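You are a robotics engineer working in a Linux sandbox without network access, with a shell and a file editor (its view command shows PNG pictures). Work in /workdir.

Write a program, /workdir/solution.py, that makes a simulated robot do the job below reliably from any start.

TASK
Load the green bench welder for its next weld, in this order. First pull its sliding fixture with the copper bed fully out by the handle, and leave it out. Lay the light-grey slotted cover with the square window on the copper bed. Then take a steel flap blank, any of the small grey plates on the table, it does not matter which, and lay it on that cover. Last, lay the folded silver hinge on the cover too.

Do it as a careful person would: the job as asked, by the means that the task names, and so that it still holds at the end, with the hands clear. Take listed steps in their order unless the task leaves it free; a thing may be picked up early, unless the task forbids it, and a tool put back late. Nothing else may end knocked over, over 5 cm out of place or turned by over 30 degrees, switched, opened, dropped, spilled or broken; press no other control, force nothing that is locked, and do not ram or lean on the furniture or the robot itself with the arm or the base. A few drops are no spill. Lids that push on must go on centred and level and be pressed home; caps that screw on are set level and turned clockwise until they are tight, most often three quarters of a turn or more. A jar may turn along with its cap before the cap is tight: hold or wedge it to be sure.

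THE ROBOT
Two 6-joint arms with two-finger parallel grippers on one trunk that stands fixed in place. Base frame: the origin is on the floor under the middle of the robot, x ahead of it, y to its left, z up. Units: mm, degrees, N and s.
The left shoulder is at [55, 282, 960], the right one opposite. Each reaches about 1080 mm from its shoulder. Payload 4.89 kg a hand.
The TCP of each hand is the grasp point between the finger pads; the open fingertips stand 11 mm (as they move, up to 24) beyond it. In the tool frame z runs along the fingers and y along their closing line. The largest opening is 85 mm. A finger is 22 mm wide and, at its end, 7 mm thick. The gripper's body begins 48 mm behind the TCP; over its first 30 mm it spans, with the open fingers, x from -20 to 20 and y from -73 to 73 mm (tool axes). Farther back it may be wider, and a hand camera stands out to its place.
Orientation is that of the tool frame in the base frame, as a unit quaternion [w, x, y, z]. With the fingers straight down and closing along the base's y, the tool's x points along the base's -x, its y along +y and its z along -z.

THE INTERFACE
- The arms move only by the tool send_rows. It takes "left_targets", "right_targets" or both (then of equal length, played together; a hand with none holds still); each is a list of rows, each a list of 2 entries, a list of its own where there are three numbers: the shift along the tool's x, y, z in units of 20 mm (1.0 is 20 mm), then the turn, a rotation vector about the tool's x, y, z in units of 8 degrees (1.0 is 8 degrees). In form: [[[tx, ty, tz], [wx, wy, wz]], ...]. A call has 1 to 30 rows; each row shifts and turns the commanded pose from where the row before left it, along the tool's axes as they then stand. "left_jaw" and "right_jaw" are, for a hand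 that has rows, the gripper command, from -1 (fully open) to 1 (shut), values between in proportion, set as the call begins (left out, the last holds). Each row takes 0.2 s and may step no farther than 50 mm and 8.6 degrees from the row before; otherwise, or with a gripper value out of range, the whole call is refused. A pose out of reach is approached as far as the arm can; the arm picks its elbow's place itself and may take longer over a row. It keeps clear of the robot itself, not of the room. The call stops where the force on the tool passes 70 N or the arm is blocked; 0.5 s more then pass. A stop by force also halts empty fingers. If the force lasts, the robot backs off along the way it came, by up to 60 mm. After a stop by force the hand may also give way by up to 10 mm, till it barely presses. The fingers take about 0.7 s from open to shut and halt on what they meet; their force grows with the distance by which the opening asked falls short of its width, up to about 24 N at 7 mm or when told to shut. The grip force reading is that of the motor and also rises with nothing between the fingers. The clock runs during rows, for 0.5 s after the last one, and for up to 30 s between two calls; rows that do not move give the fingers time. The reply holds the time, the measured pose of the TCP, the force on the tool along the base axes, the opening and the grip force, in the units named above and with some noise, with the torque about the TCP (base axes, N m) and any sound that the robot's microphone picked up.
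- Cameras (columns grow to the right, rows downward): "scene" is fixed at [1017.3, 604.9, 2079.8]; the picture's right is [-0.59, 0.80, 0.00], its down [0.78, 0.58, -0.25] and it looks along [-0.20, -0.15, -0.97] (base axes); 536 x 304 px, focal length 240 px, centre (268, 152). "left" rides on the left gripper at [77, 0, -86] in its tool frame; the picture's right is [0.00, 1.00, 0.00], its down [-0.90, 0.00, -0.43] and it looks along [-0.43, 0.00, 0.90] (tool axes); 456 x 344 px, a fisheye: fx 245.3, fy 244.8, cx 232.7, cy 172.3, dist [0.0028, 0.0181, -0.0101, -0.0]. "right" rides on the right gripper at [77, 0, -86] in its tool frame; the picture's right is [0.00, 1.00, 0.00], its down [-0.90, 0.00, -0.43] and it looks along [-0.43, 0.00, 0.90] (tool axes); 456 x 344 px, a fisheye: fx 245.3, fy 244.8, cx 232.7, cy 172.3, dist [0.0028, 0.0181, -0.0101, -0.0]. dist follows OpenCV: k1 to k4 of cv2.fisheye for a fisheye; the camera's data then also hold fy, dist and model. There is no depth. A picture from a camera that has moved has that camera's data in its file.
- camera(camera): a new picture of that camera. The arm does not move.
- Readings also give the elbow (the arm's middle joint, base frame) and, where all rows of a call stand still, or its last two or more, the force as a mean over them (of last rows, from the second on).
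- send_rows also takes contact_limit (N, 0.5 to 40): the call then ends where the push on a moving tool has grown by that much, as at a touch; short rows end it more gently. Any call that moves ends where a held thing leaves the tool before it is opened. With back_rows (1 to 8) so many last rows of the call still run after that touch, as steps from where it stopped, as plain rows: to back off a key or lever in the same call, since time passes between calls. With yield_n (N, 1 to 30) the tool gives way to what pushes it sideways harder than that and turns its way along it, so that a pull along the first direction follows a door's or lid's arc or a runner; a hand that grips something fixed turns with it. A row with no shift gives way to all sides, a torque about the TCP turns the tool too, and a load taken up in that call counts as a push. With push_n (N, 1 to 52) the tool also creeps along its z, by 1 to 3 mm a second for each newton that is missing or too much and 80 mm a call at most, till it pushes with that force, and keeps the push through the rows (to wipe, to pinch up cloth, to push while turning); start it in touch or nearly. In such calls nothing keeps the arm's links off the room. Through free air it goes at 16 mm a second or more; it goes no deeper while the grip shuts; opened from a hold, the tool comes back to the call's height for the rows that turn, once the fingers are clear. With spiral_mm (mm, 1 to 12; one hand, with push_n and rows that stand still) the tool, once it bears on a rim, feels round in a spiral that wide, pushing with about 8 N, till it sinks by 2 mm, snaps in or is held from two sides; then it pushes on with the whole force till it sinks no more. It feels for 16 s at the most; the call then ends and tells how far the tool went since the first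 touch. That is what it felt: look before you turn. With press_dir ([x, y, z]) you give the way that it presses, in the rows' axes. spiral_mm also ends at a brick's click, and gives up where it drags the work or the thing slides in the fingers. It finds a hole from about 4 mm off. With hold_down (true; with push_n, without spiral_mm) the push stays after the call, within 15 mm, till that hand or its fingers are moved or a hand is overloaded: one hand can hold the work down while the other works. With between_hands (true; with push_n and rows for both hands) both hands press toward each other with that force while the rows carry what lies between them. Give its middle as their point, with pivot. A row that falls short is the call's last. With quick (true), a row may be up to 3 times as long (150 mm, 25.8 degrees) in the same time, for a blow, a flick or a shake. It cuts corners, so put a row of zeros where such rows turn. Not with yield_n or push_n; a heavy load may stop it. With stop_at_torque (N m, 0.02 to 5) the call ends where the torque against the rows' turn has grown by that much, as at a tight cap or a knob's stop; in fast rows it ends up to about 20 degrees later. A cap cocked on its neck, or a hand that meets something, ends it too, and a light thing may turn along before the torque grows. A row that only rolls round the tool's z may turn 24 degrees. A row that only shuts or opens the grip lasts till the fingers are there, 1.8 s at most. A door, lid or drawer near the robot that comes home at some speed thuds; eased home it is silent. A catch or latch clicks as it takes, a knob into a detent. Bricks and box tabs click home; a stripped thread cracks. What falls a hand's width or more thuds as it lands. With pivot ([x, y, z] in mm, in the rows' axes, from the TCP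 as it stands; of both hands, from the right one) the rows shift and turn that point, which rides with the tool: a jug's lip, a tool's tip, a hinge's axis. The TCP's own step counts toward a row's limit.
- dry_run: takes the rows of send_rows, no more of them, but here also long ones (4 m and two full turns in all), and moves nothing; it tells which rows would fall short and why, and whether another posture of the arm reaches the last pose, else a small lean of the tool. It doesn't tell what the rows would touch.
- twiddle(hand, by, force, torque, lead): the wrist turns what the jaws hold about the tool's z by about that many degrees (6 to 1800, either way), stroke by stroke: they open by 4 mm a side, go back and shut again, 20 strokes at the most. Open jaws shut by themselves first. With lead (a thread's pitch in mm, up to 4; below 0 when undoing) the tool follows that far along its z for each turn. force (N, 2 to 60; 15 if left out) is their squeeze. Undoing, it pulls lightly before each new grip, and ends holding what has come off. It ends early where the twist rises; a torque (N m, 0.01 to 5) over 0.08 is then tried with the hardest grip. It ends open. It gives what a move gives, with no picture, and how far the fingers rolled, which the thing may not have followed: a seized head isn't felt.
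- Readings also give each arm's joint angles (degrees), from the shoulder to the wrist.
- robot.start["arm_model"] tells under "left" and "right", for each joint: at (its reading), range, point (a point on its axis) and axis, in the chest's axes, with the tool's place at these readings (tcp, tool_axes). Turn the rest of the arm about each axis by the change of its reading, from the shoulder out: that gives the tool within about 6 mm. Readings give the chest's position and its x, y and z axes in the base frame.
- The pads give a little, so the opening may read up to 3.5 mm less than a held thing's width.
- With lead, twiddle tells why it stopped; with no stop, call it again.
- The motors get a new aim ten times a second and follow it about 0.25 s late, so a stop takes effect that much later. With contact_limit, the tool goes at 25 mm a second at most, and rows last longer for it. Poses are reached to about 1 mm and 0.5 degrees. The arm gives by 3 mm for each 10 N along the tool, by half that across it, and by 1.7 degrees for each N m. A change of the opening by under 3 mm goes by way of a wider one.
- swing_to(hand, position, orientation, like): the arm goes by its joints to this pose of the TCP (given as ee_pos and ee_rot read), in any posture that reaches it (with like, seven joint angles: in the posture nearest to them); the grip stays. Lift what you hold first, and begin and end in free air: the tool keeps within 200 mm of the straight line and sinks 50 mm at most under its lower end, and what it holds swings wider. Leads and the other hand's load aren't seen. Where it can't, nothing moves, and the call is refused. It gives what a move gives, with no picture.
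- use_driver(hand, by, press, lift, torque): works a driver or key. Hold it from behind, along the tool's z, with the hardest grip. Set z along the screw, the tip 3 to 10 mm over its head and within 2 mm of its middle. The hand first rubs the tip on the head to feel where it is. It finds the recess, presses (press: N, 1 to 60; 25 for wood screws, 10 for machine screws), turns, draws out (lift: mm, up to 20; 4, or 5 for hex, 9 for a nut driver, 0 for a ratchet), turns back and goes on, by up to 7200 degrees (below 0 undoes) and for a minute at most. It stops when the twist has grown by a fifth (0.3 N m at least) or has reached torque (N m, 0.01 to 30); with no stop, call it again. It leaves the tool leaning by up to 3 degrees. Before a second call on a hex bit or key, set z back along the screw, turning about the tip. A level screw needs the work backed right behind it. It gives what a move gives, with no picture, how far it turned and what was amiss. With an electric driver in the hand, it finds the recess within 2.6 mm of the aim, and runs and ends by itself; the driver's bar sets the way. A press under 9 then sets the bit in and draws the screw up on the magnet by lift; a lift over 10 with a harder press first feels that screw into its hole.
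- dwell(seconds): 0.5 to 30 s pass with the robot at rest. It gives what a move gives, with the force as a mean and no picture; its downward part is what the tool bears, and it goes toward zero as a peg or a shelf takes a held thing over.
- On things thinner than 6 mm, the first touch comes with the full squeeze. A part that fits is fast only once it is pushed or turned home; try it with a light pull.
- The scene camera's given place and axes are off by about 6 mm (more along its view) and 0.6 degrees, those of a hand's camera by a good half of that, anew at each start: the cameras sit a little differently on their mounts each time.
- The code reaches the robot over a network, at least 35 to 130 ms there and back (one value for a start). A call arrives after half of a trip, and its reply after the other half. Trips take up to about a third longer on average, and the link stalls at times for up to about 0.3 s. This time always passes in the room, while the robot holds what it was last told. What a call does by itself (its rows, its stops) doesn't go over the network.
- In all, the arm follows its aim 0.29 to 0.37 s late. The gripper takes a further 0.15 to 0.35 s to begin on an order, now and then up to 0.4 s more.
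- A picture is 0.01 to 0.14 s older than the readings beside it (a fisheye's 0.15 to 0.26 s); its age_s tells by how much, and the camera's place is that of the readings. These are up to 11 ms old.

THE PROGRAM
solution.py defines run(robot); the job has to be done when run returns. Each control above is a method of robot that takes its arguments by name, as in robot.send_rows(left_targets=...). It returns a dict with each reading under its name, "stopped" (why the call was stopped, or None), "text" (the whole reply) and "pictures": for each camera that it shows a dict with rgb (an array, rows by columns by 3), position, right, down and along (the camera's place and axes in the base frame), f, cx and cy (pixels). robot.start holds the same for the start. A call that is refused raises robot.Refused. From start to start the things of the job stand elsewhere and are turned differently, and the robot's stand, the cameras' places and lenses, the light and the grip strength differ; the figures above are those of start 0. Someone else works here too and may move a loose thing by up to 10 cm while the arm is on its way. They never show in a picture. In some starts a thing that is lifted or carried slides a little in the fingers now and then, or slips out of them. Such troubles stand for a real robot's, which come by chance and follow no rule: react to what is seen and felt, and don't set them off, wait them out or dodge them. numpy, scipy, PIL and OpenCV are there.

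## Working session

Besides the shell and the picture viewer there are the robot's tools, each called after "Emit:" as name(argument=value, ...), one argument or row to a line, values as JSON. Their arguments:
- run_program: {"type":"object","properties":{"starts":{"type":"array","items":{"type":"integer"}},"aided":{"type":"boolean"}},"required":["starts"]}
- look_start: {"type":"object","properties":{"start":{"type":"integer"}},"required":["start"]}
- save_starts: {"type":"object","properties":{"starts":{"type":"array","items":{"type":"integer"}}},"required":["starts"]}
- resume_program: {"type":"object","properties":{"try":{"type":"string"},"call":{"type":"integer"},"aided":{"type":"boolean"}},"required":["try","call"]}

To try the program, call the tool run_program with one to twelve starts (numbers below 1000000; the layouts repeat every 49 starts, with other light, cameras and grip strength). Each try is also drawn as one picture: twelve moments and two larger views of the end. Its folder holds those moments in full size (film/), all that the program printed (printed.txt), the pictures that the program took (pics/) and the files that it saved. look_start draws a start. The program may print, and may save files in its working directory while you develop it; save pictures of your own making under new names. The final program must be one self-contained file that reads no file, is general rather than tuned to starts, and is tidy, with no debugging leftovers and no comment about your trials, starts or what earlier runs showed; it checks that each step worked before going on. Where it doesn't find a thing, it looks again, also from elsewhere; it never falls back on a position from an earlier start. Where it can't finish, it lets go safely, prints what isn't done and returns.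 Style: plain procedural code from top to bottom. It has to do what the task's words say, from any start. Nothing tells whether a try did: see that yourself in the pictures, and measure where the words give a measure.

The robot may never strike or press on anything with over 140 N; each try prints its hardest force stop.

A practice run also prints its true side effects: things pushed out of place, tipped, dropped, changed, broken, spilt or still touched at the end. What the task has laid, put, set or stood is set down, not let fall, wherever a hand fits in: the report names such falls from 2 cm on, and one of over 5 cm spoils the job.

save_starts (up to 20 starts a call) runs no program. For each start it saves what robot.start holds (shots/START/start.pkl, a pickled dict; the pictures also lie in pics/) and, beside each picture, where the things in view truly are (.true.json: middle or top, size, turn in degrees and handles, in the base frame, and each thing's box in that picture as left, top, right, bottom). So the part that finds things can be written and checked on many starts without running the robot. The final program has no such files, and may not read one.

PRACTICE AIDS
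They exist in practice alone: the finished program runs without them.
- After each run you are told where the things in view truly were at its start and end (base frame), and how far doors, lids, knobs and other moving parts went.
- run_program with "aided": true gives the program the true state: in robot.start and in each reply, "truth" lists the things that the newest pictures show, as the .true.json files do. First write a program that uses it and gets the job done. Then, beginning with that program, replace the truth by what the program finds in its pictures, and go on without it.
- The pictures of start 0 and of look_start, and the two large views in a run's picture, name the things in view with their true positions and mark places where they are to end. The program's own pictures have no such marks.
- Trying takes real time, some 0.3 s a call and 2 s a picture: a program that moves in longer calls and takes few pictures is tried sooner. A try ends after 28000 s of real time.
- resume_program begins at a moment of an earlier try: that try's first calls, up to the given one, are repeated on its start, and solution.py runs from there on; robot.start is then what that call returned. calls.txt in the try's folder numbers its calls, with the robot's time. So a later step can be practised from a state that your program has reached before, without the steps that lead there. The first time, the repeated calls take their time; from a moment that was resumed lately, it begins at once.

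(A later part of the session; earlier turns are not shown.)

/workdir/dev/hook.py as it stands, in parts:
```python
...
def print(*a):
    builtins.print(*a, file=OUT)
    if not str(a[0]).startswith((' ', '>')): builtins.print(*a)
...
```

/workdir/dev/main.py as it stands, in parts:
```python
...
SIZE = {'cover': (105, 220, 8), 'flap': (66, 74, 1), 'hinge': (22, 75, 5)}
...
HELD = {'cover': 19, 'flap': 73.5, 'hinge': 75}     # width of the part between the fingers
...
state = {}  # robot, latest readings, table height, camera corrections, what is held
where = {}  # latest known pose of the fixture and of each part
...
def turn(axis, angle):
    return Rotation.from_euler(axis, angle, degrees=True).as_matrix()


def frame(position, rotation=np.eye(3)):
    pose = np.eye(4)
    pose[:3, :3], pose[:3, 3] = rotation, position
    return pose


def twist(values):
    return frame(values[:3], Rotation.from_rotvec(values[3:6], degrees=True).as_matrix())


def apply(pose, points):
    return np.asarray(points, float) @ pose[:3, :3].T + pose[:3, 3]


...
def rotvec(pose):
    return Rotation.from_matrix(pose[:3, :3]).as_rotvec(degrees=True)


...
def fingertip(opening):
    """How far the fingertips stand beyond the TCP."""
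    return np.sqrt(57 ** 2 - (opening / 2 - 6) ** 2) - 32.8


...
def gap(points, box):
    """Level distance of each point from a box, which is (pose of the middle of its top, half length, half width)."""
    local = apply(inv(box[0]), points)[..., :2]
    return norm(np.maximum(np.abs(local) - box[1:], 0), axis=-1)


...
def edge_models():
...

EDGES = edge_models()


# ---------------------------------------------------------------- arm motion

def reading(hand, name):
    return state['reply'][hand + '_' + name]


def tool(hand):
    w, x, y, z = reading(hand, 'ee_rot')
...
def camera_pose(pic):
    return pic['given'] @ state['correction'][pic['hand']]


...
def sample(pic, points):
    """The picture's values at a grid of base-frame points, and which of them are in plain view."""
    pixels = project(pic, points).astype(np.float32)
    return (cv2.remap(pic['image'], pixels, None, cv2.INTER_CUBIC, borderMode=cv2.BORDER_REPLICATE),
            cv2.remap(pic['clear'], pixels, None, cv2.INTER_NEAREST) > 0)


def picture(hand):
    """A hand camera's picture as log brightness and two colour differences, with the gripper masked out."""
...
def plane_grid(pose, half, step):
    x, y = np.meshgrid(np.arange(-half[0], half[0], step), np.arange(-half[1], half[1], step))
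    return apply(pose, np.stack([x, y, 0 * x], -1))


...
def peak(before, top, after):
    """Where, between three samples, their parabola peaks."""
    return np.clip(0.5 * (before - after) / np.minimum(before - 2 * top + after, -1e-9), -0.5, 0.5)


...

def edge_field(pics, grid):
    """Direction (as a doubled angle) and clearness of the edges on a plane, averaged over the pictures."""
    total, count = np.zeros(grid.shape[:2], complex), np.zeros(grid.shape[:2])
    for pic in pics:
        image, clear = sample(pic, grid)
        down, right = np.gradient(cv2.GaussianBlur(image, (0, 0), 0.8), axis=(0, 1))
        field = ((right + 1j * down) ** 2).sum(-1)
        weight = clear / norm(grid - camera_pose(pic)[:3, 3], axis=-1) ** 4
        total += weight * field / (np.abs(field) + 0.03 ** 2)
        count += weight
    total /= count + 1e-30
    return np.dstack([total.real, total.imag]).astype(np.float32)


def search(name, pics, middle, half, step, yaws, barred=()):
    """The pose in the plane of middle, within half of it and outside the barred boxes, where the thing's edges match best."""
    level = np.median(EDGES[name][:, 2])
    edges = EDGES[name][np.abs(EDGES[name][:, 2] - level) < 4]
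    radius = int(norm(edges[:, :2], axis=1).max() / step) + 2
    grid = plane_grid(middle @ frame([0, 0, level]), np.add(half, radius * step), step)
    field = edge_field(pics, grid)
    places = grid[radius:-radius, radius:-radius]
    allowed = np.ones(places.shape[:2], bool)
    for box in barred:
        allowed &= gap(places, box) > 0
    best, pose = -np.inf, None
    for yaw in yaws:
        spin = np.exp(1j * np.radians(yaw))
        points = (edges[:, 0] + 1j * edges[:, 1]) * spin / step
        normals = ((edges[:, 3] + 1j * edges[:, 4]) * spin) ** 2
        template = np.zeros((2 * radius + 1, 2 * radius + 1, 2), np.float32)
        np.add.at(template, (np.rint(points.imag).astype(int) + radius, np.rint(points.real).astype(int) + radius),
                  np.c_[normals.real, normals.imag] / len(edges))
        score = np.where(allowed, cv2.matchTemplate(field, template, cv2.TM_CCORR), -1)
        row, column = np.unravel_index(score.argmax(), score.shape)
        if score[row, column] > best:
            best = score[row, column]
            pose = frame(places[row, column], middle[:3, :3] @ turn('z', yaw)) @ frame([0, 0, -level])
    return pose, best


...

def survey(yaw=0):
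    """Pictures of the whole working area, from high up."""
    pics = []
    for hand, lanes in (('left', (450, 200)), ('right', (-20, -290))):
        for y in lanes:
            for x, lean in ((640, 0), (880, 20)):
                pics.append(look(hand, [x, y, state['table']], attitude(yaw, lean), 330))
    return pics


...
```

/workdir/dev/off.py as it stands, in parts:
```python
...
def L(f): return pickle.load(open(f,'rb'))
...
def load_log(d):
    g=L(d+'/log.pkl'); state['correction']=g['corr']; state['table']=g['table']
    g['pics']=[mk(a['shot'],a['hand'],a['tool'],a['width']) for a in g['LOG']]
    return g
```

View /workdir/dev/a.png

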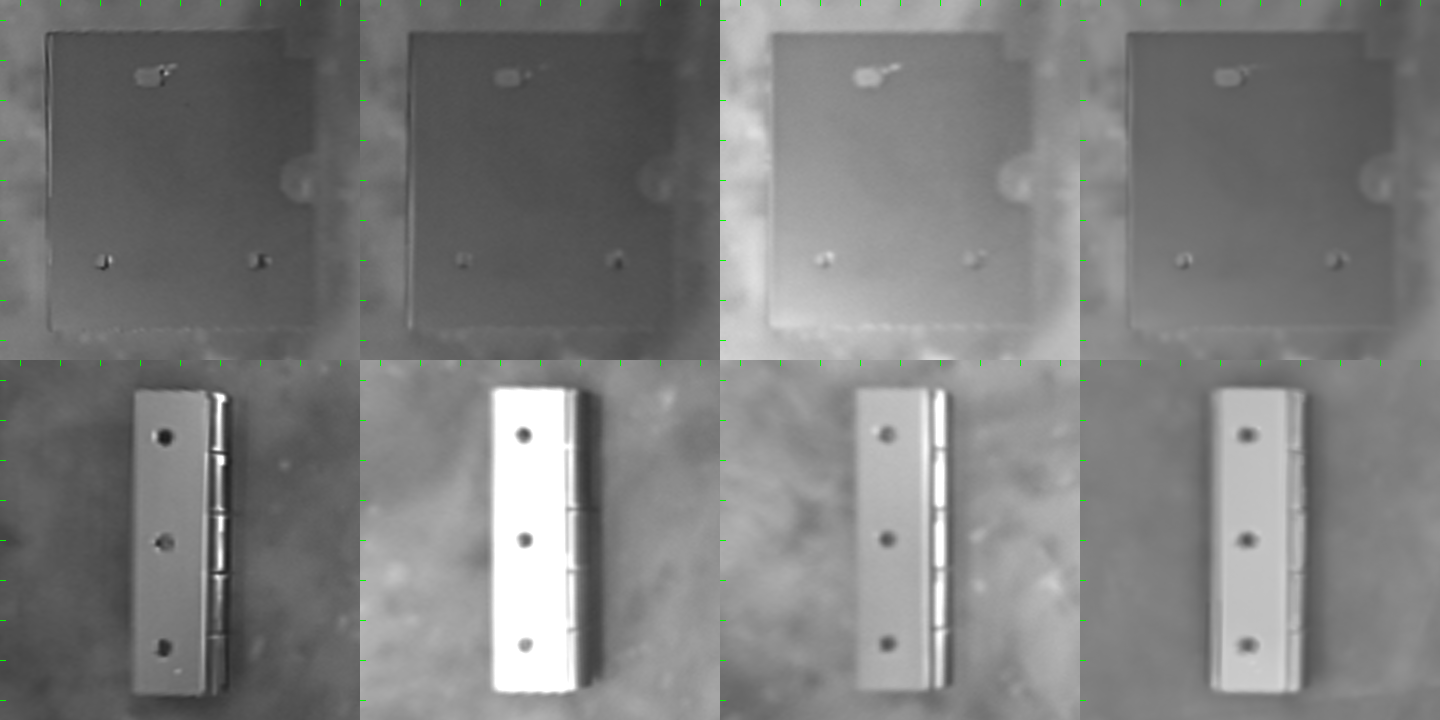

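```bash
cd /workdir && python3 - <<'EOF'
s=open('dev/main.py').read()
a=s.index("def edge_field(pics, grid):"); b=s.index("def survey(yaw=0):")
new='''def edge_field(pics, grid):
    """The edges on a plane, averaged over the pictures: direction (as a doubled angle), clearness, and whether seen at all."""
    total, count = np.zeros((*grid.shape[:2], 4)), np.zeros((*grid.shape[:2], 1))
    step = norm(grid[0, 1] - grid[0, 0])
    for pic in pics:
        image, clear = sample(pic, grid)
        down, right = np.gradient(cv2.GaussianBlur(image, (0, 0), 0.8), axis=(0, 1))
        field = ((right + 1j * down) ** 2).sum(-1)
        field /= np.abs(field) + 0.03 ** 2
        weight = (clear / norm(grid - camera_pose(pic)[:3, 3], axis=-1) ** 4)[..., None]
        total += weight * np.dstack([field.real, field.imag, np.abs(field), clear])
        count += weight
    return (total / (count + 1e-30)).astype(np.float32)


def search(name, pics, middle, half, step, yaws, barred=()):
    """The pose in the plane of middle, within half of it and outside the barred boxes, where the thing matches best.

    Also returns the match, which is 1 where all its edges in view are clear and its plain faces show none.
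    """
    level = np.median(EDGES[name][:, 2])
    edges = EDGES[name][np.abs(EDGES[name][:, 2] - level) < 4]
    radius = int(norm(edges[:, :2], axis=1).max() / step) + 2
    grid = plane_grid(middle @ frame([0, 0, level]), np.add(half, radius * step), step)
    field = edge_field(pics, grid)
    places = grid[radius:-radius, radius:-radius]
    allowed = np.ones(places.shape[:2], bool)
    for box in barred:
        allowed &= gap(places, box) > 0
    best, pose = -np.inf, None
    for yaw in yaws:
        spin = np.exp(1j * np.radians(yaw))
        normals = ((edges[:, 3] + 1j * edges[:, 4]) * spin) ** 2
        template = np.zeros((2 * radius + 1, 2 * radius + 1, 4), np.float32)
        for points, channel, values in ((edges, 0, normals.real), (edges, 1, normals.imag), (PLAIN[name], 2, -PEN), (edges, 3, 1)):
            cells = (points[:, 0] + 1j * points[:, 1]) * spin / step + radius * (1 + 1j)
            np.add.at(template[..., channel], (np.rint(cells.imag).astype(int), np.rint(cells.real).astype(int)),
                      values / len(points))
        score = cv2.matchTemplate(field[..., :3], template[..., :3], cv2.TM_CCORR)
        score /= np.maximum(cv2.matchTemplate(field[..., 3], template[..., 3], cv2.TM_CCORR), 0.6)
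        score[~allowed] = -1
        row, column = np.unravel_index(score.argmax(), score.shape)
        if score[row, column] > best:
            best = score[row, column]
            pose = frame(places[row, column], middle[:3, :3] @ turn('z', yaw)) @ frame([0, 0, -level])
    return pose, best


def sight_edges(name, pose, pic, span):
    """Looks across each model edge in view for the nearest clear one in the picture.

    Returns the model points, the normals of the planes through the camera and the edges found (scaled to pixels),
    the points' offsets from these planes, and the edges' strengths.
    """
    edges, eye = EDGES[name], camera_pose(pic)[:3, 3]
    points, normals = apply(pose, edges[:, :3]), edges[:, 3:5] @ pose[:3, :2].T
    offsets = np.linspace(-span, span, 2 * int(span / 0.25) + 1)
    image, clear = sample(pic, points[:, None] + offsets[:, None] * normals[:, None])
    slope = np.gradient(cv2.GaussianBlur(image, (0, 1), 1.5, sigmaY=0.01), offsets, axis=1)
    strength = np.where(edges[:, 5:] > 0, slope[..., 0], norm(slope, axis=-1))
    top = (strength[:, 1:-1] >= strength[:, :-2]) & (strength[:, 1:-1] > strength[:, 2:])
    index = 1 + (top * np.tanh(strength[:, 1:-1] / SAT) * (1 - 0.6 * (offsets[1:-1] / span) ** 2)).argmax(1)
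    rows = np.arange(len(edges))
    found = offsets[index] + peak(*(strength[rows, index + k] for k in (-1, 0, 1))) * (offsets[1] - offsets[0])
    planes = np.cross(points + found[:, None] * normals - eye, np.cross(pose[:3, 2], normals))
    planes *= pic['focal'][0] / (norm(planes, axis=1) * norm(points - eye, axis=1))[:, None]
    strength = strength[rows, index] * top[rows, index - 1]
    seen = clear.all(1)
    return points[seen], planes[seen], (planes * (points - eye)).sum(1)[seen], strength[seen]


def fit(name, pose, pics, doubt, spans=(4, 3, 2.5, 2, 2)):
    """Refines a pose so that the model's edges lie on the pictures'; doubt says how free each of its six coordinates is.

    Returns the pose and the share of the edges in view that bear it out.
    """
    guess, doubt = pose, np.array(doubt, float)
    for span in spans:
        points, planes, errors, strength = map(np.concatenate, zip(*(sight_edges(name, pose, pic, span) for pic in pics)))
        if len(points) < 0.25 * len(EDGES[name]):
            return guess, 0.0
        planes = planes @ pose[:3, :3]
        jacobian = np.c_[planes, np.radians(np.cross(apply(inv(pose), points), planes))]
        drift = inv(guess) @ pose
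        drift, change = np.r_[drift[:3, 3], rotvec(drift)], np.zeros(6)
        trust = np.clip(strength / 0.04, 0, 1)
        for scale in (span, span / 2, span / 3, span / 3):
            weights = trust / (1 + ((errors + jacobian @ change) / scale) ** 2)
            change = -np.linalg.solve(jacobian.T * weights @ jacobian + np.diag(doubt ** -2.0),
                                      jacobian.T * weights @ errors + drift / doubt ** 2)
        pose = pose @ twist(change)
    return pose, np.mean(trust * (np.abs(errors + jacobian @ change) < 1.2))


def measure(name, guess, pics, doubt=FLAT, within=14):
    """The pose of a thing that should be near the guess, or None if it is not there."""
    pose, _ = search(name, pics, guess, (within, within), 1.0, np.arange(-8, 9, 1 if name in ('cover', 'fixture') else 2))
    pose, share = fit(name, pose, pics, doubt)
    return pose if share > 0.5 else None


'''
s=s[:a]+new+s[b:]
s=s.replace("EDGES = edge_models()\n","""EDGES = edge_models()
PLAIN = {'cover': np.array([[x, y] for x in (-45, -41, 41, 45) for y in range(-95, 96, 5)]),
         'flap': np.array([[x, y] for x in range(-30, 31, 2) for y in range(-34, 35, 2)]),
         'hinge': np.array([[x, y] for x in (-7, -5, -3, -1, 1, 3) for y in (-33, -20, -16, -12, -8, 8, 12, 16, 20, 33)]),
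         'fixture': np.array([[x, y] for x in (-67, -64) for y in range(-60, 61, 5)])}
PEN=1.0; SAT=0.1
FLAT = (10, 10, 0.001, 0.001, 0.001, 10)
LOOSE = (10, 10, 3, 3, 3, 10)
PINCHED = (10, 10, 0.05, 0.05, 3, 10)
""")
open('dev/main.py','w').write(s)
EOF
cat > dev/t18.py <<'EOF'
from off import *
cal=L('dev/cal011.pkl'); name=sys.argv[1]
G={d:load_log(d) for d in sorted(cal)}
rng=np.random.default_rng(0)
def test(doubt_held,spans,verbose=False):
    ER={}
    for d,g in G.items():
        state['correction'],state['table']=cal[d]
        for k in [c for c in g['CALLS'] if c['name']==name][1:]:
            e=g['LOG'][k['ids'][-1]]; t=e['truth'].get(name)
            if not t or k['tag'][-1].startswith('seek'): continue
            z=t['centre'][2]-SIZE[name][2]/2; held=e['width']<76 and len(k['ids'])==1
            if held and (z<755 or 793<z<797.5): continue
            kind=('held' if held else 'lying')+('-cover' if z>790 else '-table')+('2' if len(k['ids'])>1 else '')
            if not held: z=750 if z<760 else 794.5
            else: z=(e['tool']@np.array([-11,0,fingertip(HELD[name]),1]))[2]
            pics=[g['pics'][i] for i in k['ids']]
            T=frame([*t['centre'][:2],z],turn('z',t['yaw']))
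            p,sc=search(name,pics,T@twist([3.3,-2.4,0,0,0,1]),(14,14),1.0,np.arange(-8,9,2))
            p0=p
            p,sh=fit(name,p,pics,doubt_held if held else FLAT,spans)
            r=np.r_[(inv(T)@p)[:3,3],rotvec(inv(T)@p),sc,sh]; ER.setdefault(kind,[]).append(r)
            if verbose and (norm(r[:2])>2 or abs(r[5])>2): print(d,e['call'],kind,(inv(T)@p0)[:2,3],r)
    for k in sorted(ER): a=np.array(ER[k]); print('  ',k.ljust(13),len(a),'med',np.median(a,0)[:6],'max',np.abs(a).max(0)[:6],'score',a[:,6].min().round(2),np.median(a[:,6]).round(2),'share',a[:,7].min().round(2))
for M.PEN,M.SAT,dh,sp in ((0,10,LOOSE,(4,3,2.5,2,2)),(1,0.1,PINCHED,(4,3,2.5,2,2)),(1,0.1,PINCHED,(2,2,1.5,1.5)),(1,0.1,FLAT,(2,2,1.5,1.5)),(1,0.05,PINCHED,(2,2,1.5,1.5))):
    print(M.PEN,M.SAT,dh,sp); test(dh,sp)
test(PINCHED,(2,2,1.5,1.5),True)
EOF
python3 dev/t18.py flap; python3 dev/t18.py hinge
```

```text
0 10 (10, 10, 3, 3, 3, 10) (4, 3, 2.5, 2, 2)
   held-cover    29 med [-13.03  -5.89   2.05  -0.41   0.71  -0.53] max [17.88 11.2   3.82  3.31  2.    4.44] score 0.32 0.39 share 0.54
   held-table    8 med [-10.74   5.01  -0.33   0.13   0.13   0.15] max [12.93  8.1   0.76  1.21  2.46  2.8 ] score 0.12 0.46 share 0.53
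   lying-cover   8 med [-1.17 -0.09 -0.   -0.   -0.   -0.39] max [2.6  0.42 0.   0.   0.   0.86] score 0.61 0.66 share 0.81
   lying-cover2  8 med [-1.4  -0.32 -0.    0.   -0.   -0.39] max [1.87 0.48 0.   0.   0.   1.4 ] score 0.5 0.54 share 0.83
   lying-table   18 med [-0.67 -0.03  0.    0.   -0.    0.06] max [1.52 0.58 0.   0.   0.   0.91] score 0.76 0.79 share 0.87
1 0.1 (10, 10, 0.05, 0.05, 3, 10) (4, 3, 2.5, 2, 2)
   held-cover    29 med [-10.98  -5.43   0.    -0.    -0.11   0.18] max [12.71 10.73  0.04  0.06  2.91 10.27] score -0.14 0.07 share 0.44
   held-table    8 med [-10.93   5.76  -0.    -0.01  -0.33  -0.35] max [13.21  8.02  0.02  0.02  2.11  8.89] score -0.19 0.11 share 0.5
   lying-cover   8 med [-1.09 -0.09 -0.   -0.   -0.   -0.37] max [1.63 0.42 0.   0.   0.   0.56] score 0.48 0.52 share 0.89
   lying-cover2  8 med [-0.99 -0.29 -0.    0.   -0.   -0.48] max [1.58 0.44 0.   0.   0.   1.37] score 0.31 0.38 share 0.89
   lying-table   18 med [-0.42 -0.01  0.    0.   -0.    0.13] max [1.58 0.64 0.   0.   0.   0.53] score 0.64 0.67 share 0.87
1 0.1 (10, 10, 0.05, 0.05, 3, 10) (2, 2, 1.5, 1.5)
   held-cover    29 med [-11.01  -5.6    0.    -0.     0.14   0.2 ] max [11.42  9.93  0.02  0.03  1.41  4.85] score -0.14 0.07 share 0.47
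   held-table    8 med [-10.67   5.62   0.    -0.    -0.05  -0.29] max [11.75  7.96  0.01  0.02  0.61  9.25] score -0.19 0.11 share 0.52
   lying-cover   8 med [-1.11 -0.1  -0.   -0.   -0.   -0.35] max [1.63 0.43 0.   0.   0.   0.52] score 0.48 0.52 share 0.89
   lying-cover2  8 med [-0.57 -0.3  -0.    0.   -0.   -0.44] max [1.58 0.43 0.   0.   0.   1.5 ] score 0.31 0.38 share 0.93
   lying-table   18 med [-0.34 -0.01  0.   -0.   -0.    0.2 ] max [1.19 0.67 0.   0.   0.   0.53] score 0.64 0.67 share 0.88
1 0.1 (10, 10, 0.001, 0.001, 0.001, 10) (2, 2, 1.5, 1.5)
   held-cover    29 med [-10.74  -5.56   0.     0.     0.     0.26] max [11.91  9.87  0.    0.    0.    4.79] score -0.14 0.07 share 0.46
   held-table    8 med [-10.63   5.61  -0.    -0.    -0.    -0.28] max [11.98  7.96  0.    0.    0.    9.26] score -0.19 0.11 share 0.52
   lying-cover   8 med [-1.11 -0.1  -0.   -0.   -0.   -0.35] max [1.63 0.43 0.   0.   0.   0.52] score 0.48 0.52 share 0.89
   lying-cover2  8 med [-0.57 -0.3  -0.    0.   -0.   -0.44] max [1.58 0.43 0.   0.   0.   1.5 ] score 0.31 0.38 share 0.93
   lying-table   18 med [-0.34 -0.01  0.   -0.   -0.    0.2 ] max [1.19 0.67 0.   0.   0.   0.53] score 0.64 0.67 share 0.88
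1 0.05 (10, 10, 0.05, 0.05, 3, 10) (2, 2, 1.5, 1.5)
   held-cover    29 med [-10.87  -5.57   0.    -0.     0.15   0.47] max [11.47  9.85  0.02  0.02  1.44  4.84] score -0.14 0.07 share 0.55
   held-table    8 med [-10.57   5.87   0.    -0.     0.21  -0.28] max [11.62  7.93  0.02  0.03  0.67  9.25] score -0.19 0.11 share 0.52
   lying-cover   8 med [-1.13 -0.12 -0.   -0.   -0.   -0.38] max [1.63 0.43 0.   0.   0.   0.94] score 0.48 0.52 share 0.96
   lying-cover2  8 med [-0.47 -0.28 -0.    0.   -0.   -0.4 ] max [1.59 0.43 0.   0.   0.   1.27] score 0.31 0.38 share 0.93
   lying-table   18 med [-0.34 -0.01  0.   -0.   -0.    0.2 ] max [1.19 0.67 0.   0.   0.   0.53] score 0.64 0.67 share 0.89
runs/011_start11 125 held-table [-10.85   6.35] [-11.62   5.91   0.     0.03   0.46  -8.17  -0.16   0.54]
runs/011_start11 129 held-cover [-7.58 -9.59] [-7.19 -9.85  0.02 -0.   -0.49 -0.33  0.03  0.55]
runs/011_start13 135 held-table [-9.86  6.37] [-10.5    5.93  -0.    -0.     0.56  -0.35   0.14   0.76]
runs/011_start13 141 held-cover [-10.66  -4.64] [-10.79  -3.8    0.     0.     0.03  -1.05   0.06   0.65]
runs/011_start13 146 held-cover [-10.63  -6.64] [-11.44  -5.28  -0.    -0.01   0.32   0.5    0.07   0.64]
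runs/011_start13 151 held-cover [-10.66  -4.64] [-10.55  -3.57  -0.    -0.    -0.09  -1.88   0.1    0.62]
runs/011_start13 156 held-cover [-10.65  -5.64] [-10.68  -4.38   0.    -0.01   0.38   1.73   0.1    0.61]
runs/011_start15 160 held-table [-10.85   6.35] [-10.57   6.29  -0.01  -0.     0.19   0.01   0.09   0.67]
runs/011_start15 166 held-cover [-10.63  -6.64] [-11.05  -7.37   0.02   0.02  -0.82   1.62   0.03   0.64]
runs/011_start15 171 held-cover [-10.61  -7.64] [-10.33  -6.63   0.     0.    -0.29   0.5    0.08   0.57]
runs/011_start15 176 held-cover [-10.61  -7.64] [-10.92  -6.37   0.     0.01  -0.86   0.54   0.02   0.65]
runs/011_start15 181 held-cover [-10.61  -7.64] [-10.87  -8.6    0.02   0.02  -0.63   3.    -0.     0.55]
runs/011_start26 162 held-table [-9.86  6.37] [-10.18   5.83   0.    -0.01   0.67   1.91   0.1    0.6 ]
runs/011_start26 168 held-cover [-10.63  -6.64] [-10.83  -8.31   0.01   0.     0.24   0.47   0.15   0.6 ]
runs/011_start26 173 held-cover [-10.61  -7.64] [-11.08  -8.47   0.02  -0.     0.48   0.52   0.16   0.64]
runs/011_start26 178 held-cover [-10.63  -6.64] [-10.11  -4.91   0.01  -0.    -0.15   1.3    0.08   0.63]
runs/011_start26 180 held-cover [-10.63  -6.64] [-11.44  -5.78   0.02  -0.01   1.44  -0.07   0.14   0.58]
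runs/011_start27 108 held-table [-10.85   6.35] [-10.79   5.29   0.    -0.     0.23  -0.21   0.13   0.73]
runs/011_start27 114 held-cover [-10.63  -6.64] [-10.57  -7.94   0.01  -0.02   0.78   3.25   0.06   0.55]
runs/011_start27 119 held-cover [-10.65  -5.64] [-10.93  -4.85   0.    -0.01   0.46   0.3    0.08   0.63]
runs/011_start27 123 held-cover [-10.63  -6.64] [-10.15  -5.25  -0.    -0.    -0.06   0.02   0.1    0.61]
runs/011_start27 128 held-cover [-10.63  -6.64] [-10.91  -5.4    0.    -0.01   0.94   0.83   0.09   0.57]
runs/011_start3 106 held-table [-0.89  8.53] [-0.53  7.93  0.   -0.   -0.06 -9.25 -0.19  0.52]
runs/011_start3 112 held-cover [-9.58 -9.63] [-8.9  -9.29  0.01 -0.   -0.34 -0.99 -0.11  0.63]
runs/011_start3 117 held-cover [-8.59 -8.61] [-8.52 -8.8   0.02  0.    0.05 -1.03 -0.11  0.61]
runs/011_start3 122 held-cover [-10.59  -8.64] [-10.32  -8.48   0.01  -0.02   0.37   4.84  -0.14   0.73]
runs/011_start3 127 held-cover [-9.58 -9.63] [-8.71 -9.77  0.01  0.   -0.12 -1.89 -0.13  0.62]
runs/011_start5 134 held-table [-10.84   5.35] [-11.09   4.92  -0.02  -0.     0.07   0.31   0.11   0.76]
runs/011_start5 140 held-cover [-10.61  -7.64] [-11.43  -6.59   0.02  -0.01   1.28   0.6    0.1    0.56]
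runs/011_start5 145 held-cover [-10.63  -6.64] [-11.01  -5.57   0.01  -0.     0.26   0.16   0.04   0.65]
runs/011_start5 150 held-cover [-10.63  -6.64] [-11.47  -5.4    0.    -0.01   0.63   0.03   0.08   0.66]
runs/011_start5 155 held-cover [-10.63  -6.64] [-10.87  -5.2    0.    -0.     0.18   0.15   0.08   0.62]
runs/011_start6 148 held-table [-9.86  6.37] [-10.57   5.31  -0.    -0.    -0.08  -0.5    0.14   0.72]
runs/011_start6 154 held-cover [-10.65  -5.64] [-11.12  -4.71  -0.    -0.     0.15   0.52   0.06   0.6 ]
runs/011_start6 159 held-cover [-10.65  -5.64] [-10.98  -4.88  -0.    -0.    -0.21  -0.71   0.05   0.64]
runs/011_start6 164 held-cover [-9.66 -4.63] [-10.48  -4.35   0.     0.    -0.11   0.48   0.06   0.6 ]
runs/011_start6 169 held-cover [-10.65  -5.64] [-11.22  -4.78   0.    -0.     0.27  -0.49   0.07   0.66]
   held-cover    29 med [-10.87  -5.57   0.    -0.     0.15   0.47] max [11.47  9.85  0.02  0.02  1.44  4.84] score -0.14 0.07 share 0.55
   held-table    8 med [-10.57   5.87   0.    -0.     0.21  -0.28] max [11.62  7.93  0.02  0.03  0.67  9.25] score -0.19 0.11 share 0.52
   lying-cover   8 med [-1.13 -0.12 -0.   -0.   -0.   -0.38] max [1.63 0.43 0.   0.   0.   0.94] score 0.48 0.52 share 0.96
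   lying-cover2  8 med [-0.47 -0.28 -0.    0.   -0.   -0.4 ] max [1.59 0.43 0.   0.   0.   1.27] score 0.31 0.38 share 0.93
   lying-table   18 med [-0.34 -0.01  0.   -0.   -0.    0.2 ] max [1.19 0.67 0.   0.   0.   0.53] score 0.64 0.67 share 0.89
0 10 (10, 10, 3, 3, 3, 10) (4, 3, 2.5, 2, 2)
   held-cover    20 med [11.46 -3.96  1.02 -0.98 -0.61  3.61] max [20.65 14.64  6.6   7.52  3.04 15.42] score 0.39 0.59 share 0.63
   held-table    9 med [ 2.09 -0.05 -1.17 -0.04  0.57  1.66] max [18.03 11.67  7.51  6.    3.35 14.47] score 0.32 0.56 share 0.52
   lying-cover2  8 med [-0.24 -0.05  0.    0.    0.    0.2 ] max [0.49 0.64 0.   0.   0.   0.64] score 0.63 0.72 share 0.8
   lying-table   18 med [-0.86  0.18  0.    0.    0.    0.07] max [2.93 0.67 0.   0.   0.   2.08] score 0.68 0.82 share 0.59
1 0.1 (10, 10, 0.05, 0.05, 3, 10) (4, 3, 2.5, 2, 2)
   held-cover    20 med [13.87 -0.39 -0.    0.02 -1.06  1.4 ] max [16.64  5.4   0.03  0.33  7.07  5.43] score 0.09 0.29 share 0.59
   held-table    9 med [13.51  1.55 -0.   -0.01 -0.76  0.1 ] max [16.83  4.    0.    0.06  3.68  1.35] score 0.06 0.31 share 0.52
   lying-cover2  8 med [-0.28 -0.08  0.    0.    0.    0.04] max [0.47 0.63 0.   0.   0.   0.47] score 0.62 0.68 share 0.83
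   lying-table   18 med [-0.86  0.16  0.   -0.    0.   -0.14] max [3.1  0.78 0.   0.   0.   0.87] score 0.63 0.77 share 0.68
1 0.1 (10, 10, 0.05, 0.05, 3, 10) (2, 2, 1.5, 1.5)
   held-cover    20 med [13.9  -0.1  -0.    0.01 -0.74  1.51] max [16.66  5.47  0.    0.15  3.33  6.18] score 0.09 0.29 share 0.63
   held-table    9 med [13.48  2.04 -0.   -0.   -0.6  -0.06] max [16.77  7.17  0.    0.03  3.67  1.88] score 0.06 0.31 share 0.55
   lying-cover2  8 med [-0.27 -0.08  0.    0.    0.    0.05] max [0.49 0.63 0.   0.   0.   0.4 ] score 0.62 0.68 share 0.89
   lying-table   18 med [-0.85  0.18  0.    0.    0.   -0.12] max [3.1  0.76 0.   0.   0.   0.85] score 0.63 0.77 share 0.81
1 0.1 (10, 10, 0.001, 0.001, 0.001, 10) (2, 2, 1.5, 1.5)
   held-cover    20 med [13.91 -0.23 -0.   -0.   -0.    1.68] max [16.38  5.59  0.    0.    0.    5.37] score 0.09 0.29 share 0.59
   held-table    9 med [13.55  2.06 -0.    0.   -0.    0.01] max [17.    6.92  0.    0.    0.    1.76] score 0.06 0.31 share 0.54
   lying-cover2  8 med [-0.27 -0.08  0.    0.    0.    0.05] max [0.49 0.63 0.   0.   0.   0.4 ] score 0.62 0.68 share 0.89
   lying-table   18 med [-0.85  0.18  0.    0.    0.   -0.12] max [3.1  0.76 0.   0.   0.   0.85] score 0.63 0.77 share 0.81
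1 0.05 (10, 10, 0.05, 0.05, 3, 10) (2, 2, 1.5, 1.5)
   held-cover    20 med [13.9  -0.2   0.    0.01 -0.77  1.62] max [16.66  5.48  0.    0.12  2.82  6.26] score 0.09 0.29 share 0.62
   held-table    9 med [13.01  2.06 -0.   -0.   -0.72  0.09] max [16.79  7.17  0.    0.03  3.66  1.89] score 0.06 0.31 share 0.55
   lying-cover2  8 med [-0.31 -0.08  0.    0.    0.    0.04] max [0.95 0.64 0.   0.   0.   1.82] score 0.62 0.68 share 0.89
   lying-table   18 med [-0.85  0.17  0.    0.    0.   -0.06] max [3.11 0.67 0.   0.   0.   0.87] score 0.63 0.77 share 0.81
runs/011_start11 140 lying-table [-1.75  0.51] [-2.34  0.59  0.   -0.    0.   -0.15  0.79  0.87]
runs/011_start11 148 held-table [13.25  0.77] [13.01  1.21 -0.    0.01 -1.17  0.51  0.31  0.86]
runs/011_start11 153 held-cover [13.28 -1.23] [12.37 -0.87  0.    0.01 -0.54  1.54  0.25  0.78]
runs/011_start13 181 held-table [12.26 -0.24] [12.68  0.18 -0.    0.03 -3.66  0.09  0.4   0.8 ]
runs/011_start13 185 held-cover [14.26 -0.21] [14.1   0.55  0.    0.01 -0.75  1.25  0.39  0.84]
runs/011_start13 190 held-cover [14.28 -1.21] [14.44 -1.08 -0.    0.01 -0.35  1.57  0.39  0.84]
runs/011_start13 195 held-cover [14.26 -0.21] [14.57  0.48 -0.   -0.02 -0.47  0.57  0.35  0.82]
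runs/011_start15 206 held-table [16.19  3.83] [16.79  4.01 -0.    0.01 -1.97  1.05  0.27  0.81]
runs/011_start15 212 held-cover [16.19  3.83] [16.18  5.3   0.    0.02 -2.05  1.67  0.29  0.82]
runs/011_start15 214 held-cover [16.19  3.83] [16.65  5.48 -0.    0.02 -2.2   0.94  0.28  0.82]
runs/011_start26 60 held-table [ 3.37 -6.4 ] [ 2.58 -7.17  0.   -0.01  1.29  0.86  0.12  0.55]
runs/011_start26 199 held-table [3.16 5.6 ] [ 2.42  3.7   0.    0.01  0.27 -1.37  0.14  0.6 ]
runs/011_start26 205 held-cover [15.26 -0.19] [14.41 -2.13  0.    0.   -0.19  2.57  0.13  0.7 ]
runs/011_start26 210 held-cover [ 4.28 -1.38] [ 4.43 -2.02 -0.    0.04 -1.8   1.79  0.18  0.64]
runs/011_start26 215 held-cover [4.25 0.62] [ 4.71  0.9   0.    0.03 -1.15  1.78  0.15  0.62]
runs/011_start26 220 held-cover [ 3.27 -0.4 ] [ 3.51  0.21  0.    0.05 -1.92  2.88  0.19  0.66]
runs/011_start27 139 lying-table [-2.75  0.49] [-3.07  0.2   0.   -0.   -0.   -0.22  0.73  0.88]
runs/011_start27 147 held-table [13.25  0.77] [13.56 -0.06 -0.   -0.   -0.72 -1.31  0.43  0.86]
runs/011_start27 153 held-cover [14.28 -1.21] [13.87 -0.14 -0.   -0.01  0.24  2.46  0.36  0.81]
runs/011_start27 158 held-cover [14.26 -0.21] [14.26  0.36 -0.   -0.01 -0.79  0.52  0.29  0.84]
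runs/011_start3 155 lying-table [-1.73 -0.49] [-2.17 -0.24  0.    0.   -0.    0.19  0.73  0.81]
runs/011_start3 163 held-table [16.19  3.83] [16.63  4.12  0.   -0.   -0.5  -0.06  0.39  0.82]
runs/011_start3 169 held-cover [16.28 -1.17] [15.93 -0.26  0.    0.02 -1.78  0.53  0.34  0.81]
runs/011_start3 173 held-cover [16.26 -0.17] [16.66  0.32  0.    0.04 -1.61  2.07  0.29  0.87]
runs/011_start5 174 held-table [4.23 1.62] [ 4.2   2.06 -0.   -0.03 -0.99 -1.89  0.06  0.71]
runs/011_start5 180 held-cover [ 5.26 -0.37] [ 5.02 -0.01  0.    0.12 -2.82  6.26  0.18  0.7 ]
runs/011_start5 182 held-cover [ 4.28 -1.38] [ 3.43 -0.75  0.   -0.01  0.91  2.69  0.16  0.67]
runs/011_start5 187 held-cover [ 3.3 -2.4] [ 3.23 -2.46 -0.   -0.   -0.54  0.    0.09  0.68]
runs/011_start5 192 held-cover [ 3.27 -0.4 ] [ 3.41 -1.28  0.    0.04 -0.85  5.79  0.2   0.7 ]
runs/011_start6 194 lying-table [-2.73 -0.51] [-3.11 -0.15  0.   -0.   -0.    0.87  0.63  0.84]
runs/011_start6 201 held-table [14.23  1.79] [14.19  2.07 -0.   -0.01 -0.56  0.25  0.38  0.86]
runs/011_start6 208 held-cover [13.28 -1.23] [13.58 -1.59 -0.   -0.   -0.04  1.08  0.33  0.84]
runs/011_start6 213 held-cover [14.28 -1.21] [13.94 -1.67 -0.    0.   -0.16  1.02  0.36  0.85]
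   held-cover    20 med [13.9  -0.2   0.    0.01 -0.77  1.62] max [16.66  5.48  0.    0.12  2.82  6.26] score 0.09 0.29 share 0.62
   held-table    9 med [13.01  2.06 -0.   -0.   -0.72  0.09] max [16.79  7.17  0.    0.03  3.66  1.89] score 0.06 0.31 share 0.55
   lying-cover2  8 med [-0.31 -0.08  0.    0.    0.    0.04] max [0.95 0.64 0.   0.   0.   1.82] score 0.62 0.68 share 0.89
   lying-table   18 med [-0.85  0.17  0.    0.    0.   -0.06] max [3.11 0.67 0.   0.   0.   0.87] score 0.63 0.77 share 0.81
```

```bash
cd /workdir && sed -i 's/np.array(\[-11,0,fingertip/np.array([11 if e["tool"][2,2]>-.98 else 0,0,fingertip/' dev/t18.py && python3 dev/t18.py flap | cut -c1-170 | head -50; python3 dev/t18.py hinge | cut -c1-170 | head -50
```

```text
0 10 (10, 10, 3, 3, 3, 10) (4, 3, 2.5, 2, 2)
   held-cover    29 med [-2.39  0.63  1.18 -0.12  0.23 -0.12] max [6.66 2.34 3.44 1.52 1.26 3.01] score 0.64 0.68 share 0.74
   held-table    8 med [-0.78  0.07  0.47 -0.11  0.06 -0.38] max [1.51 0.87 1.01 0.37 0.17 0.53] score 0.71 0.77 share 0.93
   lying-cover   8 med [-1.17 -0.09 -0.   -0.   -0.   -0.39] max [2.6  0.42 0.   0.   0.   0.86] score 0.61 0.66 share 0.81
   lying-cover2  8 med [-1.4  -0.32 -0.    0.   -0.   -0.39] max [1.87 0.48 0.   0.   0.   1.4 ] score 0.5 0.54 share 0.83
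   lying-table   18 med [-0.67 -0.03  0.    0.   -0.    0.06] max [1.52 0.58 0.   0.   0.   0.91] score 0.76 0.79 share 0.87
1 0.1 (10, 10, 0.05, 0.05, 3, 10) (4, 3, 2.5, 2, 2)
   held-cover    29 med [-0.28  0.26  0.02 -0.   -0.28  0.02] max [1.69 1.47 0.03 0.01 0.57 1.63] score 0.38 0.45 share 0.72
   held-table    8 med [-0.5  -0.02  0.02  0.   -0.06 -0.13] max [0.97 0.97 0.03 0.01 0.44 0.45] score 0.5 0.53 share 0.85
   lying-cover   8 med [-1.09 -0.09 -0.   -0.   -0.   -0.37] max [1.63 0.42 0.   0.   0.   0.56] score 0.48 0.52 share 0.89
   lying-cover2  8 med [-0.99 -0.29 -0.    0.   -0.   -0.48] max [1.58 0.44 0.   0.   0.   1.37] score 0.31 0.38 share 0.89
   lying-table   18 med [-0.42 -0.01  0.    0.   -0.    0.13] max [1.58 0.64 0.   0.   0.   0.53] score 0.64 0.67 share 0.87
1 0.1 (10, 10, 0.05, 0.05, 3, 10) (2, 2, 1.5, 1.5)
   held-cover    29 med [-0.2   0.38  0.01 -0.   -0.22 -0.05] max [1.57 1.17 0.02 0.01 0.6  1.73] score 0.38 0.45 share 0.76
   held-table    8 med [-0.47  0.03  0.02  0.   -0.04 -0.12] max [0.98 0.61 0.02 0.01 0.48 0.4 ] score 0.5 0.53 share 0.84
   lying-cover   8 med [-1.11 -0.1  -0.   -0.   -0.   -0.35] max [1.63 0.43 0.   0.   0.   0.52] score 0.48 0.52 share 0.89
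   lying-cover2  8 med [-0.57 -0.3  -0.    0.   -0.   -0.44] max [1.58 0.43 0.   0.   0.   1.5 ] score 0.31 0.38 share 0.93
   lying-table   18 med [-0.34 -0.01  0.   -0.   -0.    0.2 ] max [1.19 0.67 0.   0.   0.   0.53] score 0.64 0.67 share 0.88
1 0.1 (10, 10, 0.001, 0.001, 0.001, 10) (2, 2, 1.5, 1.5)
   held-cover    29 med [-0.34  0.31  0.   -0.   -0.   -0.03] max [1.68 1.55 0.   0.   0.   1.71] score 0.38 0.45 share 0.76
   held-table    8 med [-0.57  0.02  0.    0.   -0.   -0.15] max [1.03 0.64 0.   0.   0.   0.43] score 0.5 0.53 share 0.84
   lying-cover   8 med [-1.11 -0.1  -0.   -0.   -0.   -0.35] max [1.63 0.43 0.   0.   0.   0.52] score 0.48 0.52 share 0.89
   lying-cover2  8 med [-0.57 -0.3  -0.    0.   -0.   -0.44] max [1.58 0.43 0.   0.   0.   1.5 ] score 0.31 0.38 share 0.93
   lying-table   18 med [-0.34 -0.01  0.   -0.   -0.    0.2 ] max [1.19 0.67 0.   0.   0.   0.53] score 0.64 0.67 share 0.88
1 0.05 (10, 10, 0.05, 0.05, 3, 10) (2, 2, 1.5, 1.5)
   held-cover    29 med [-0.2   0.37  0.02 -0.   -0.17 -0.05] max [1.63 1.27 0.02 0.01 0.6  1.75] score 0.38 0.45 share 0.77
   held-table    8 med [-0.46  0.03  0.02  0.   -0.06 -0.13] max [0.96 0.63 0.02 0.01 0.48 0.41] score 0.5 0.53 share 0.84
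   lying-cover   8 med [-1.13 -0.12 -0.   -0.   -0.   -0.38] max [1.63 0.43 0.   0.   0.   0.94] score 0.48 0.52 share 0.96
   lying-cover2  8 med [-0.47 -0.28 -0.    0.   -0.   -0.4 ] max [1.59 0.43 0.   0.   0.   1.27] score 0.31 0.38 share 0.93
   lying-table   18 med [-0.34 -0.01  0.   -0.   -0.    0.2 ] max [1.19 0.67 0.   0.   0.   0.53] score 0.64 0.67 share 0.89
runs/011_start15 181 held-cover [-0.77  1.53] [-1.63  1.27  0.02 -0.    0.22  0.02  0.39  0.81]
   held-cover    29 med [-0.2   0.37  0.02 -0.   -0.17 -0.05] max [1.63 1.27 0.02 0.01 0.6  1.75] score 0.38 0.45 share 0.77
   held-table    8 med [-0.46  0.03  0.02  0.   -0.06 -0.13] max [0.96 0.63 0.02 0.01 0.48 0.41] score 0.5 0.53 share 0.84
   lying-cover   8 med [-1.13 -0.12 -0.   -0.   -0.   -0.38] max [1.63 0.43 0.   0.   0.   0.94] score 0.48 0.52 share 0.96
   lying-cover2  8 med [-0.47 -0.28 -0.    0.   -0.   -0.4 ] max [1.59 0.43 0.   0.   0.   1.27] score 0.31 0.38 share 0.93
   lying-table   18 med [-0.34 -0.01  0.   -0.   -0.    0.2 ] max [1.19 0.67 0.   0.   0.   0.53] score 0.64 0.67 share 0.89
0 10 (10, 10, 3, 3, 3, 10) (4, 3, 2.5, 2, 2)
   held-cover    20 med [-0.91 -0.24  1.09  0.22  0.66  0.8 ] max [2.45 0.67 1.98 1.64 4.24 3.52] score 0.68 0.74 share 0.87
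   held-table    9 med [-0.28  0.27  0.96 -0.68 -0.52  1.1 ] max [0.98 0.98 2.51 1.53 5.06 2.94] score 0.63 0.79 share 0.88
   lying-cover2  8 med [-0.24 -0.05  0.    0.    0.    0.2 ] max [0.49 0.64 0.   0.   0.   0.64] score 0.63 0.72 share 0.8
   lying-table   18 med [-0.86  0.18  0.    0.    0.    0.07] max [2.93 0.67 0.   0.   0.   2.08] score 0.68 0.82 share 0.59
1 0.1 (10, 10, 0.05, 0.05, 3, 10) (4, 3, 2.5, 2, 2)
   held-cover    20 med [-2.21 -0.13  0.   -0.01  1.25  0.58] max [4.34 0.71 0.   0.02 2.88 1.93] score 0.48 0.56 share 0.85
   held-table    9 med [-2.16  0.26  0.   -0.    0.49  0.24] max [3.79 0.99 0.   0.02 2.46 0.92] score 0.49 0.62 share 0.86
   lying-cover2  8 med [-0.28 -0.08  0.    0.    0.    0.04] max [0.47 0.63 0.   0.   0.   0.47] score 0.62 0.68 share 0.83
   lying-table   18 med [-0.86  0.16  0.   -0.    0.   -0.14] max [3.1  0.78 0.   0.   0.   0.87] score 0.63 0.77 share 0.68
1 0.1 (10, 10, 0.05, 0.05, 3, 10) (2, 2, 1.5, 1.5)
   held-cover    20 med [-2.21 -0.12  0.   -0.    0.58  0.73] max [4.35 0.78 0.   0.02 1.77 2.33] score 0.48 0.56 share 0.91
   held-table    9 med [-2.17  0.27  0.   -0.    0.67  0.23] max [3.83 0.99 0.01 0.02 2.3  0.94] score 0.49 0.62 share 0.95
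   lying-cover2  8 med [-0.27 -0.08  0.    0.    0.    0.05] max [0.49 0.63 0.   0.   0.   0.4 ] score 0.62 0.68 share 0.89
   lying-table   18 med [-0.85  0.18  0.    0.    0.   -0.12] max [3.1  0.76 0.   0.   0.   0.85] score 0.63 0.77 share 0.81
1 0.1 (10, 10, 0.001, 0.001, 0.001, 10) (2, 2, 1.5, 1.5)
   held-cover    20 med [-2.22 -0.1   0.   -0.    0.    0.67] max [4.33 0.8  0.   0.   0.   2.05] score 0.48 0.56 share 0.92
   held-table    9 med [-1.94  0.28  0.   -0.    0.    0.17] max [3.78 1.01 0.   0.   0.   0.98] score 0.49 0.62 share 0.95
   lying-cover2  8 med [-0.27 -0.08  0.    0.    0.    0.05] max [0.49 0.63 0.   0.   0.   0.4 ] score 0.62 0.68 share 0.89
   lying-table   18 med [-0.85  0.18  0.    0.    0.   -0.12] max [3.1  0.76 0.   0.   0.   0.85] score 0.63 0.77 share 0.81
1 0.05 (10, 10, 0.05, 0.05, 3, 10) (2, 2, 1.5, 1.5)
   held-cover    20 med [-2.21 -0.12  0.   -0.    0.45  0.75] max [4.34 0.81 0.   0.02 1.8  2.11] score 0.48 0.56 share 0.91
   held-table    9 med [-2.17  0.14  0.   -0.    0.71  0.23] max [3.83 1.   0.01 0.02 2.28 0.93] score 0.49 0.62 share 0.95
   lying-cover2  8 med [-0.31 -0.08  0.    0.    0.    0.04] max [0.95 0.64 0.   0.   0.   1.82] score 0.62 0.68 share 0.89
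   lying-table   18 med [-0.85  0.17  0.    0.    0.   -0.06] max [3.11 0.67 0.   0.   0.   0.87] score 0.63 0.77 share 0.81
runs/011_start11 140 lying-table [-1.75  0.51] [-2.34  0.59  0.   -0.    0.   -0.15  0.79  0.87]
runs/011_start11 148 held-table [-3.75  0.48] [-3.4   0.14  0.   -0.01  0.71  0.46  0.52  0.95]
runs/011_start11 153 held-cover [-3.73 -0.52] [-4.34 -0.14  0.   -0.01  0.71 -0.15  0.56  0.91]
runs/011_start13 181 held-table [-1.75  0.51] [-2.17  0.08  0.    0.01  1.56  0.04  0.55  1.  ]
runs/011_start13 185 held-cover [-2.75  0.49] [-2.54  0.31  0.   -0.01  1.06  1.16  0.61  0.98]
runs/011_start13 190 held-cover [-2.73 -0.51] [-2.8  -0.05  0.   -0.01  1.49  1.35  0.66  0.96]
runs/011_start13 195 held-cover [-2.75  0.49] [-2.94  0.25  0.    0.02  1.8   0.65  0.64  0.97]
runs/011_start15 212 held-cover [-1.73 -0.49] [-2.06 -0.14  0.    0.   -0.04  1.37  0.53  0.97]
runs/011_start26 205 held-cover [2.25 0.58] [ 2.11  0.13  0.    0.   -0.32  0.83  0.51  0.97]
runs/011_start27 139 lying-table [-2.75  0.49] [-3.07  0.2   0.   -0.   -0.   -0.22  0.73  0.88]
runs/011_start27 147 held-table [-3.75  0.48] [-3.83  0.26  0.    0.    0.47  0.43  0.67  0.95]
runs/011_start27 153 held-cover [-3.73 -0.52] [-3.94  0.19  0.   -0.    0.11  2.11  0.5   0.96]
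runs/011_start27 158 held-cover [-2.73 -0.51] [-2.97 -0.18  0.    0.01  0.7  -0.21  0.6   0.96]
runs/011_start3 155 lying-table [-1.73 -0.49] [-2.17 -0.24  0.    0.   -0.    0.19  0.73  0.81]
runs/011_start3 163 held-table [-2.73 -0.51] [-2.84  0.12  0.   -0.   -0.58 -0.47  0.62  0.97]
runs/011_start3 169 held-cover [-2.73 -0.51] [-3.06 -0.32  0.    0.    0.37 -0.9   0.63  0.96]
runs/011_start3 173 held-cover [-1.73 -0.49] [-2.37 -0.19  0.    0.    0.11  0.08  0.55  0.97]
runs/011_start6 194 lying-table [-2.73 -0.51] [-3.11 -0.15  0.   -0.   -0.    0.87  0.63  0.84]
runs/011_start6 201 held-table [-2.73 -0.51] [-2.57 -0.32  0.   -0.   -0.02  0.93  0.49  0.96]
runs/011_start6 208 held-cover [-3.73 -0.52] [-3.76 -0.52  0.    0.    0.53 -0.12  0.58  0.96]
runs/011_start6 213 held-cover [-2.73 -0.51] [-3.36 -0.1   0.   -0.01  0.63  0.44  0.56  0.95]
   held-cover    20 med [-2.21 -0.12  0.   -0.    0.45  0.75] max [4.34 0.81 0.   0.02 1.8  2.11] score 0.48 0.56 share 0.91
   held-table    9 med [-2.17  0.14  0.   -0.    0.71  0.23] max [3.83 1.   0.01 0.02 2.28 0.93] score 0.49 0.62 share 0.95
   lying-cover2  8 med [-0.31 -0.08  0.    0.    0.    0.04] max [0.95 0.64 0.   0.   0.   1.82] score 0.62 0.68 share 0.89
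   lying-table   18 med [-0.85  0.17  0.    0.    0.   -0.06] max [3.11 0.67 0.   0.   0.   0.87] score 0.63 0.77 share 0.81
```

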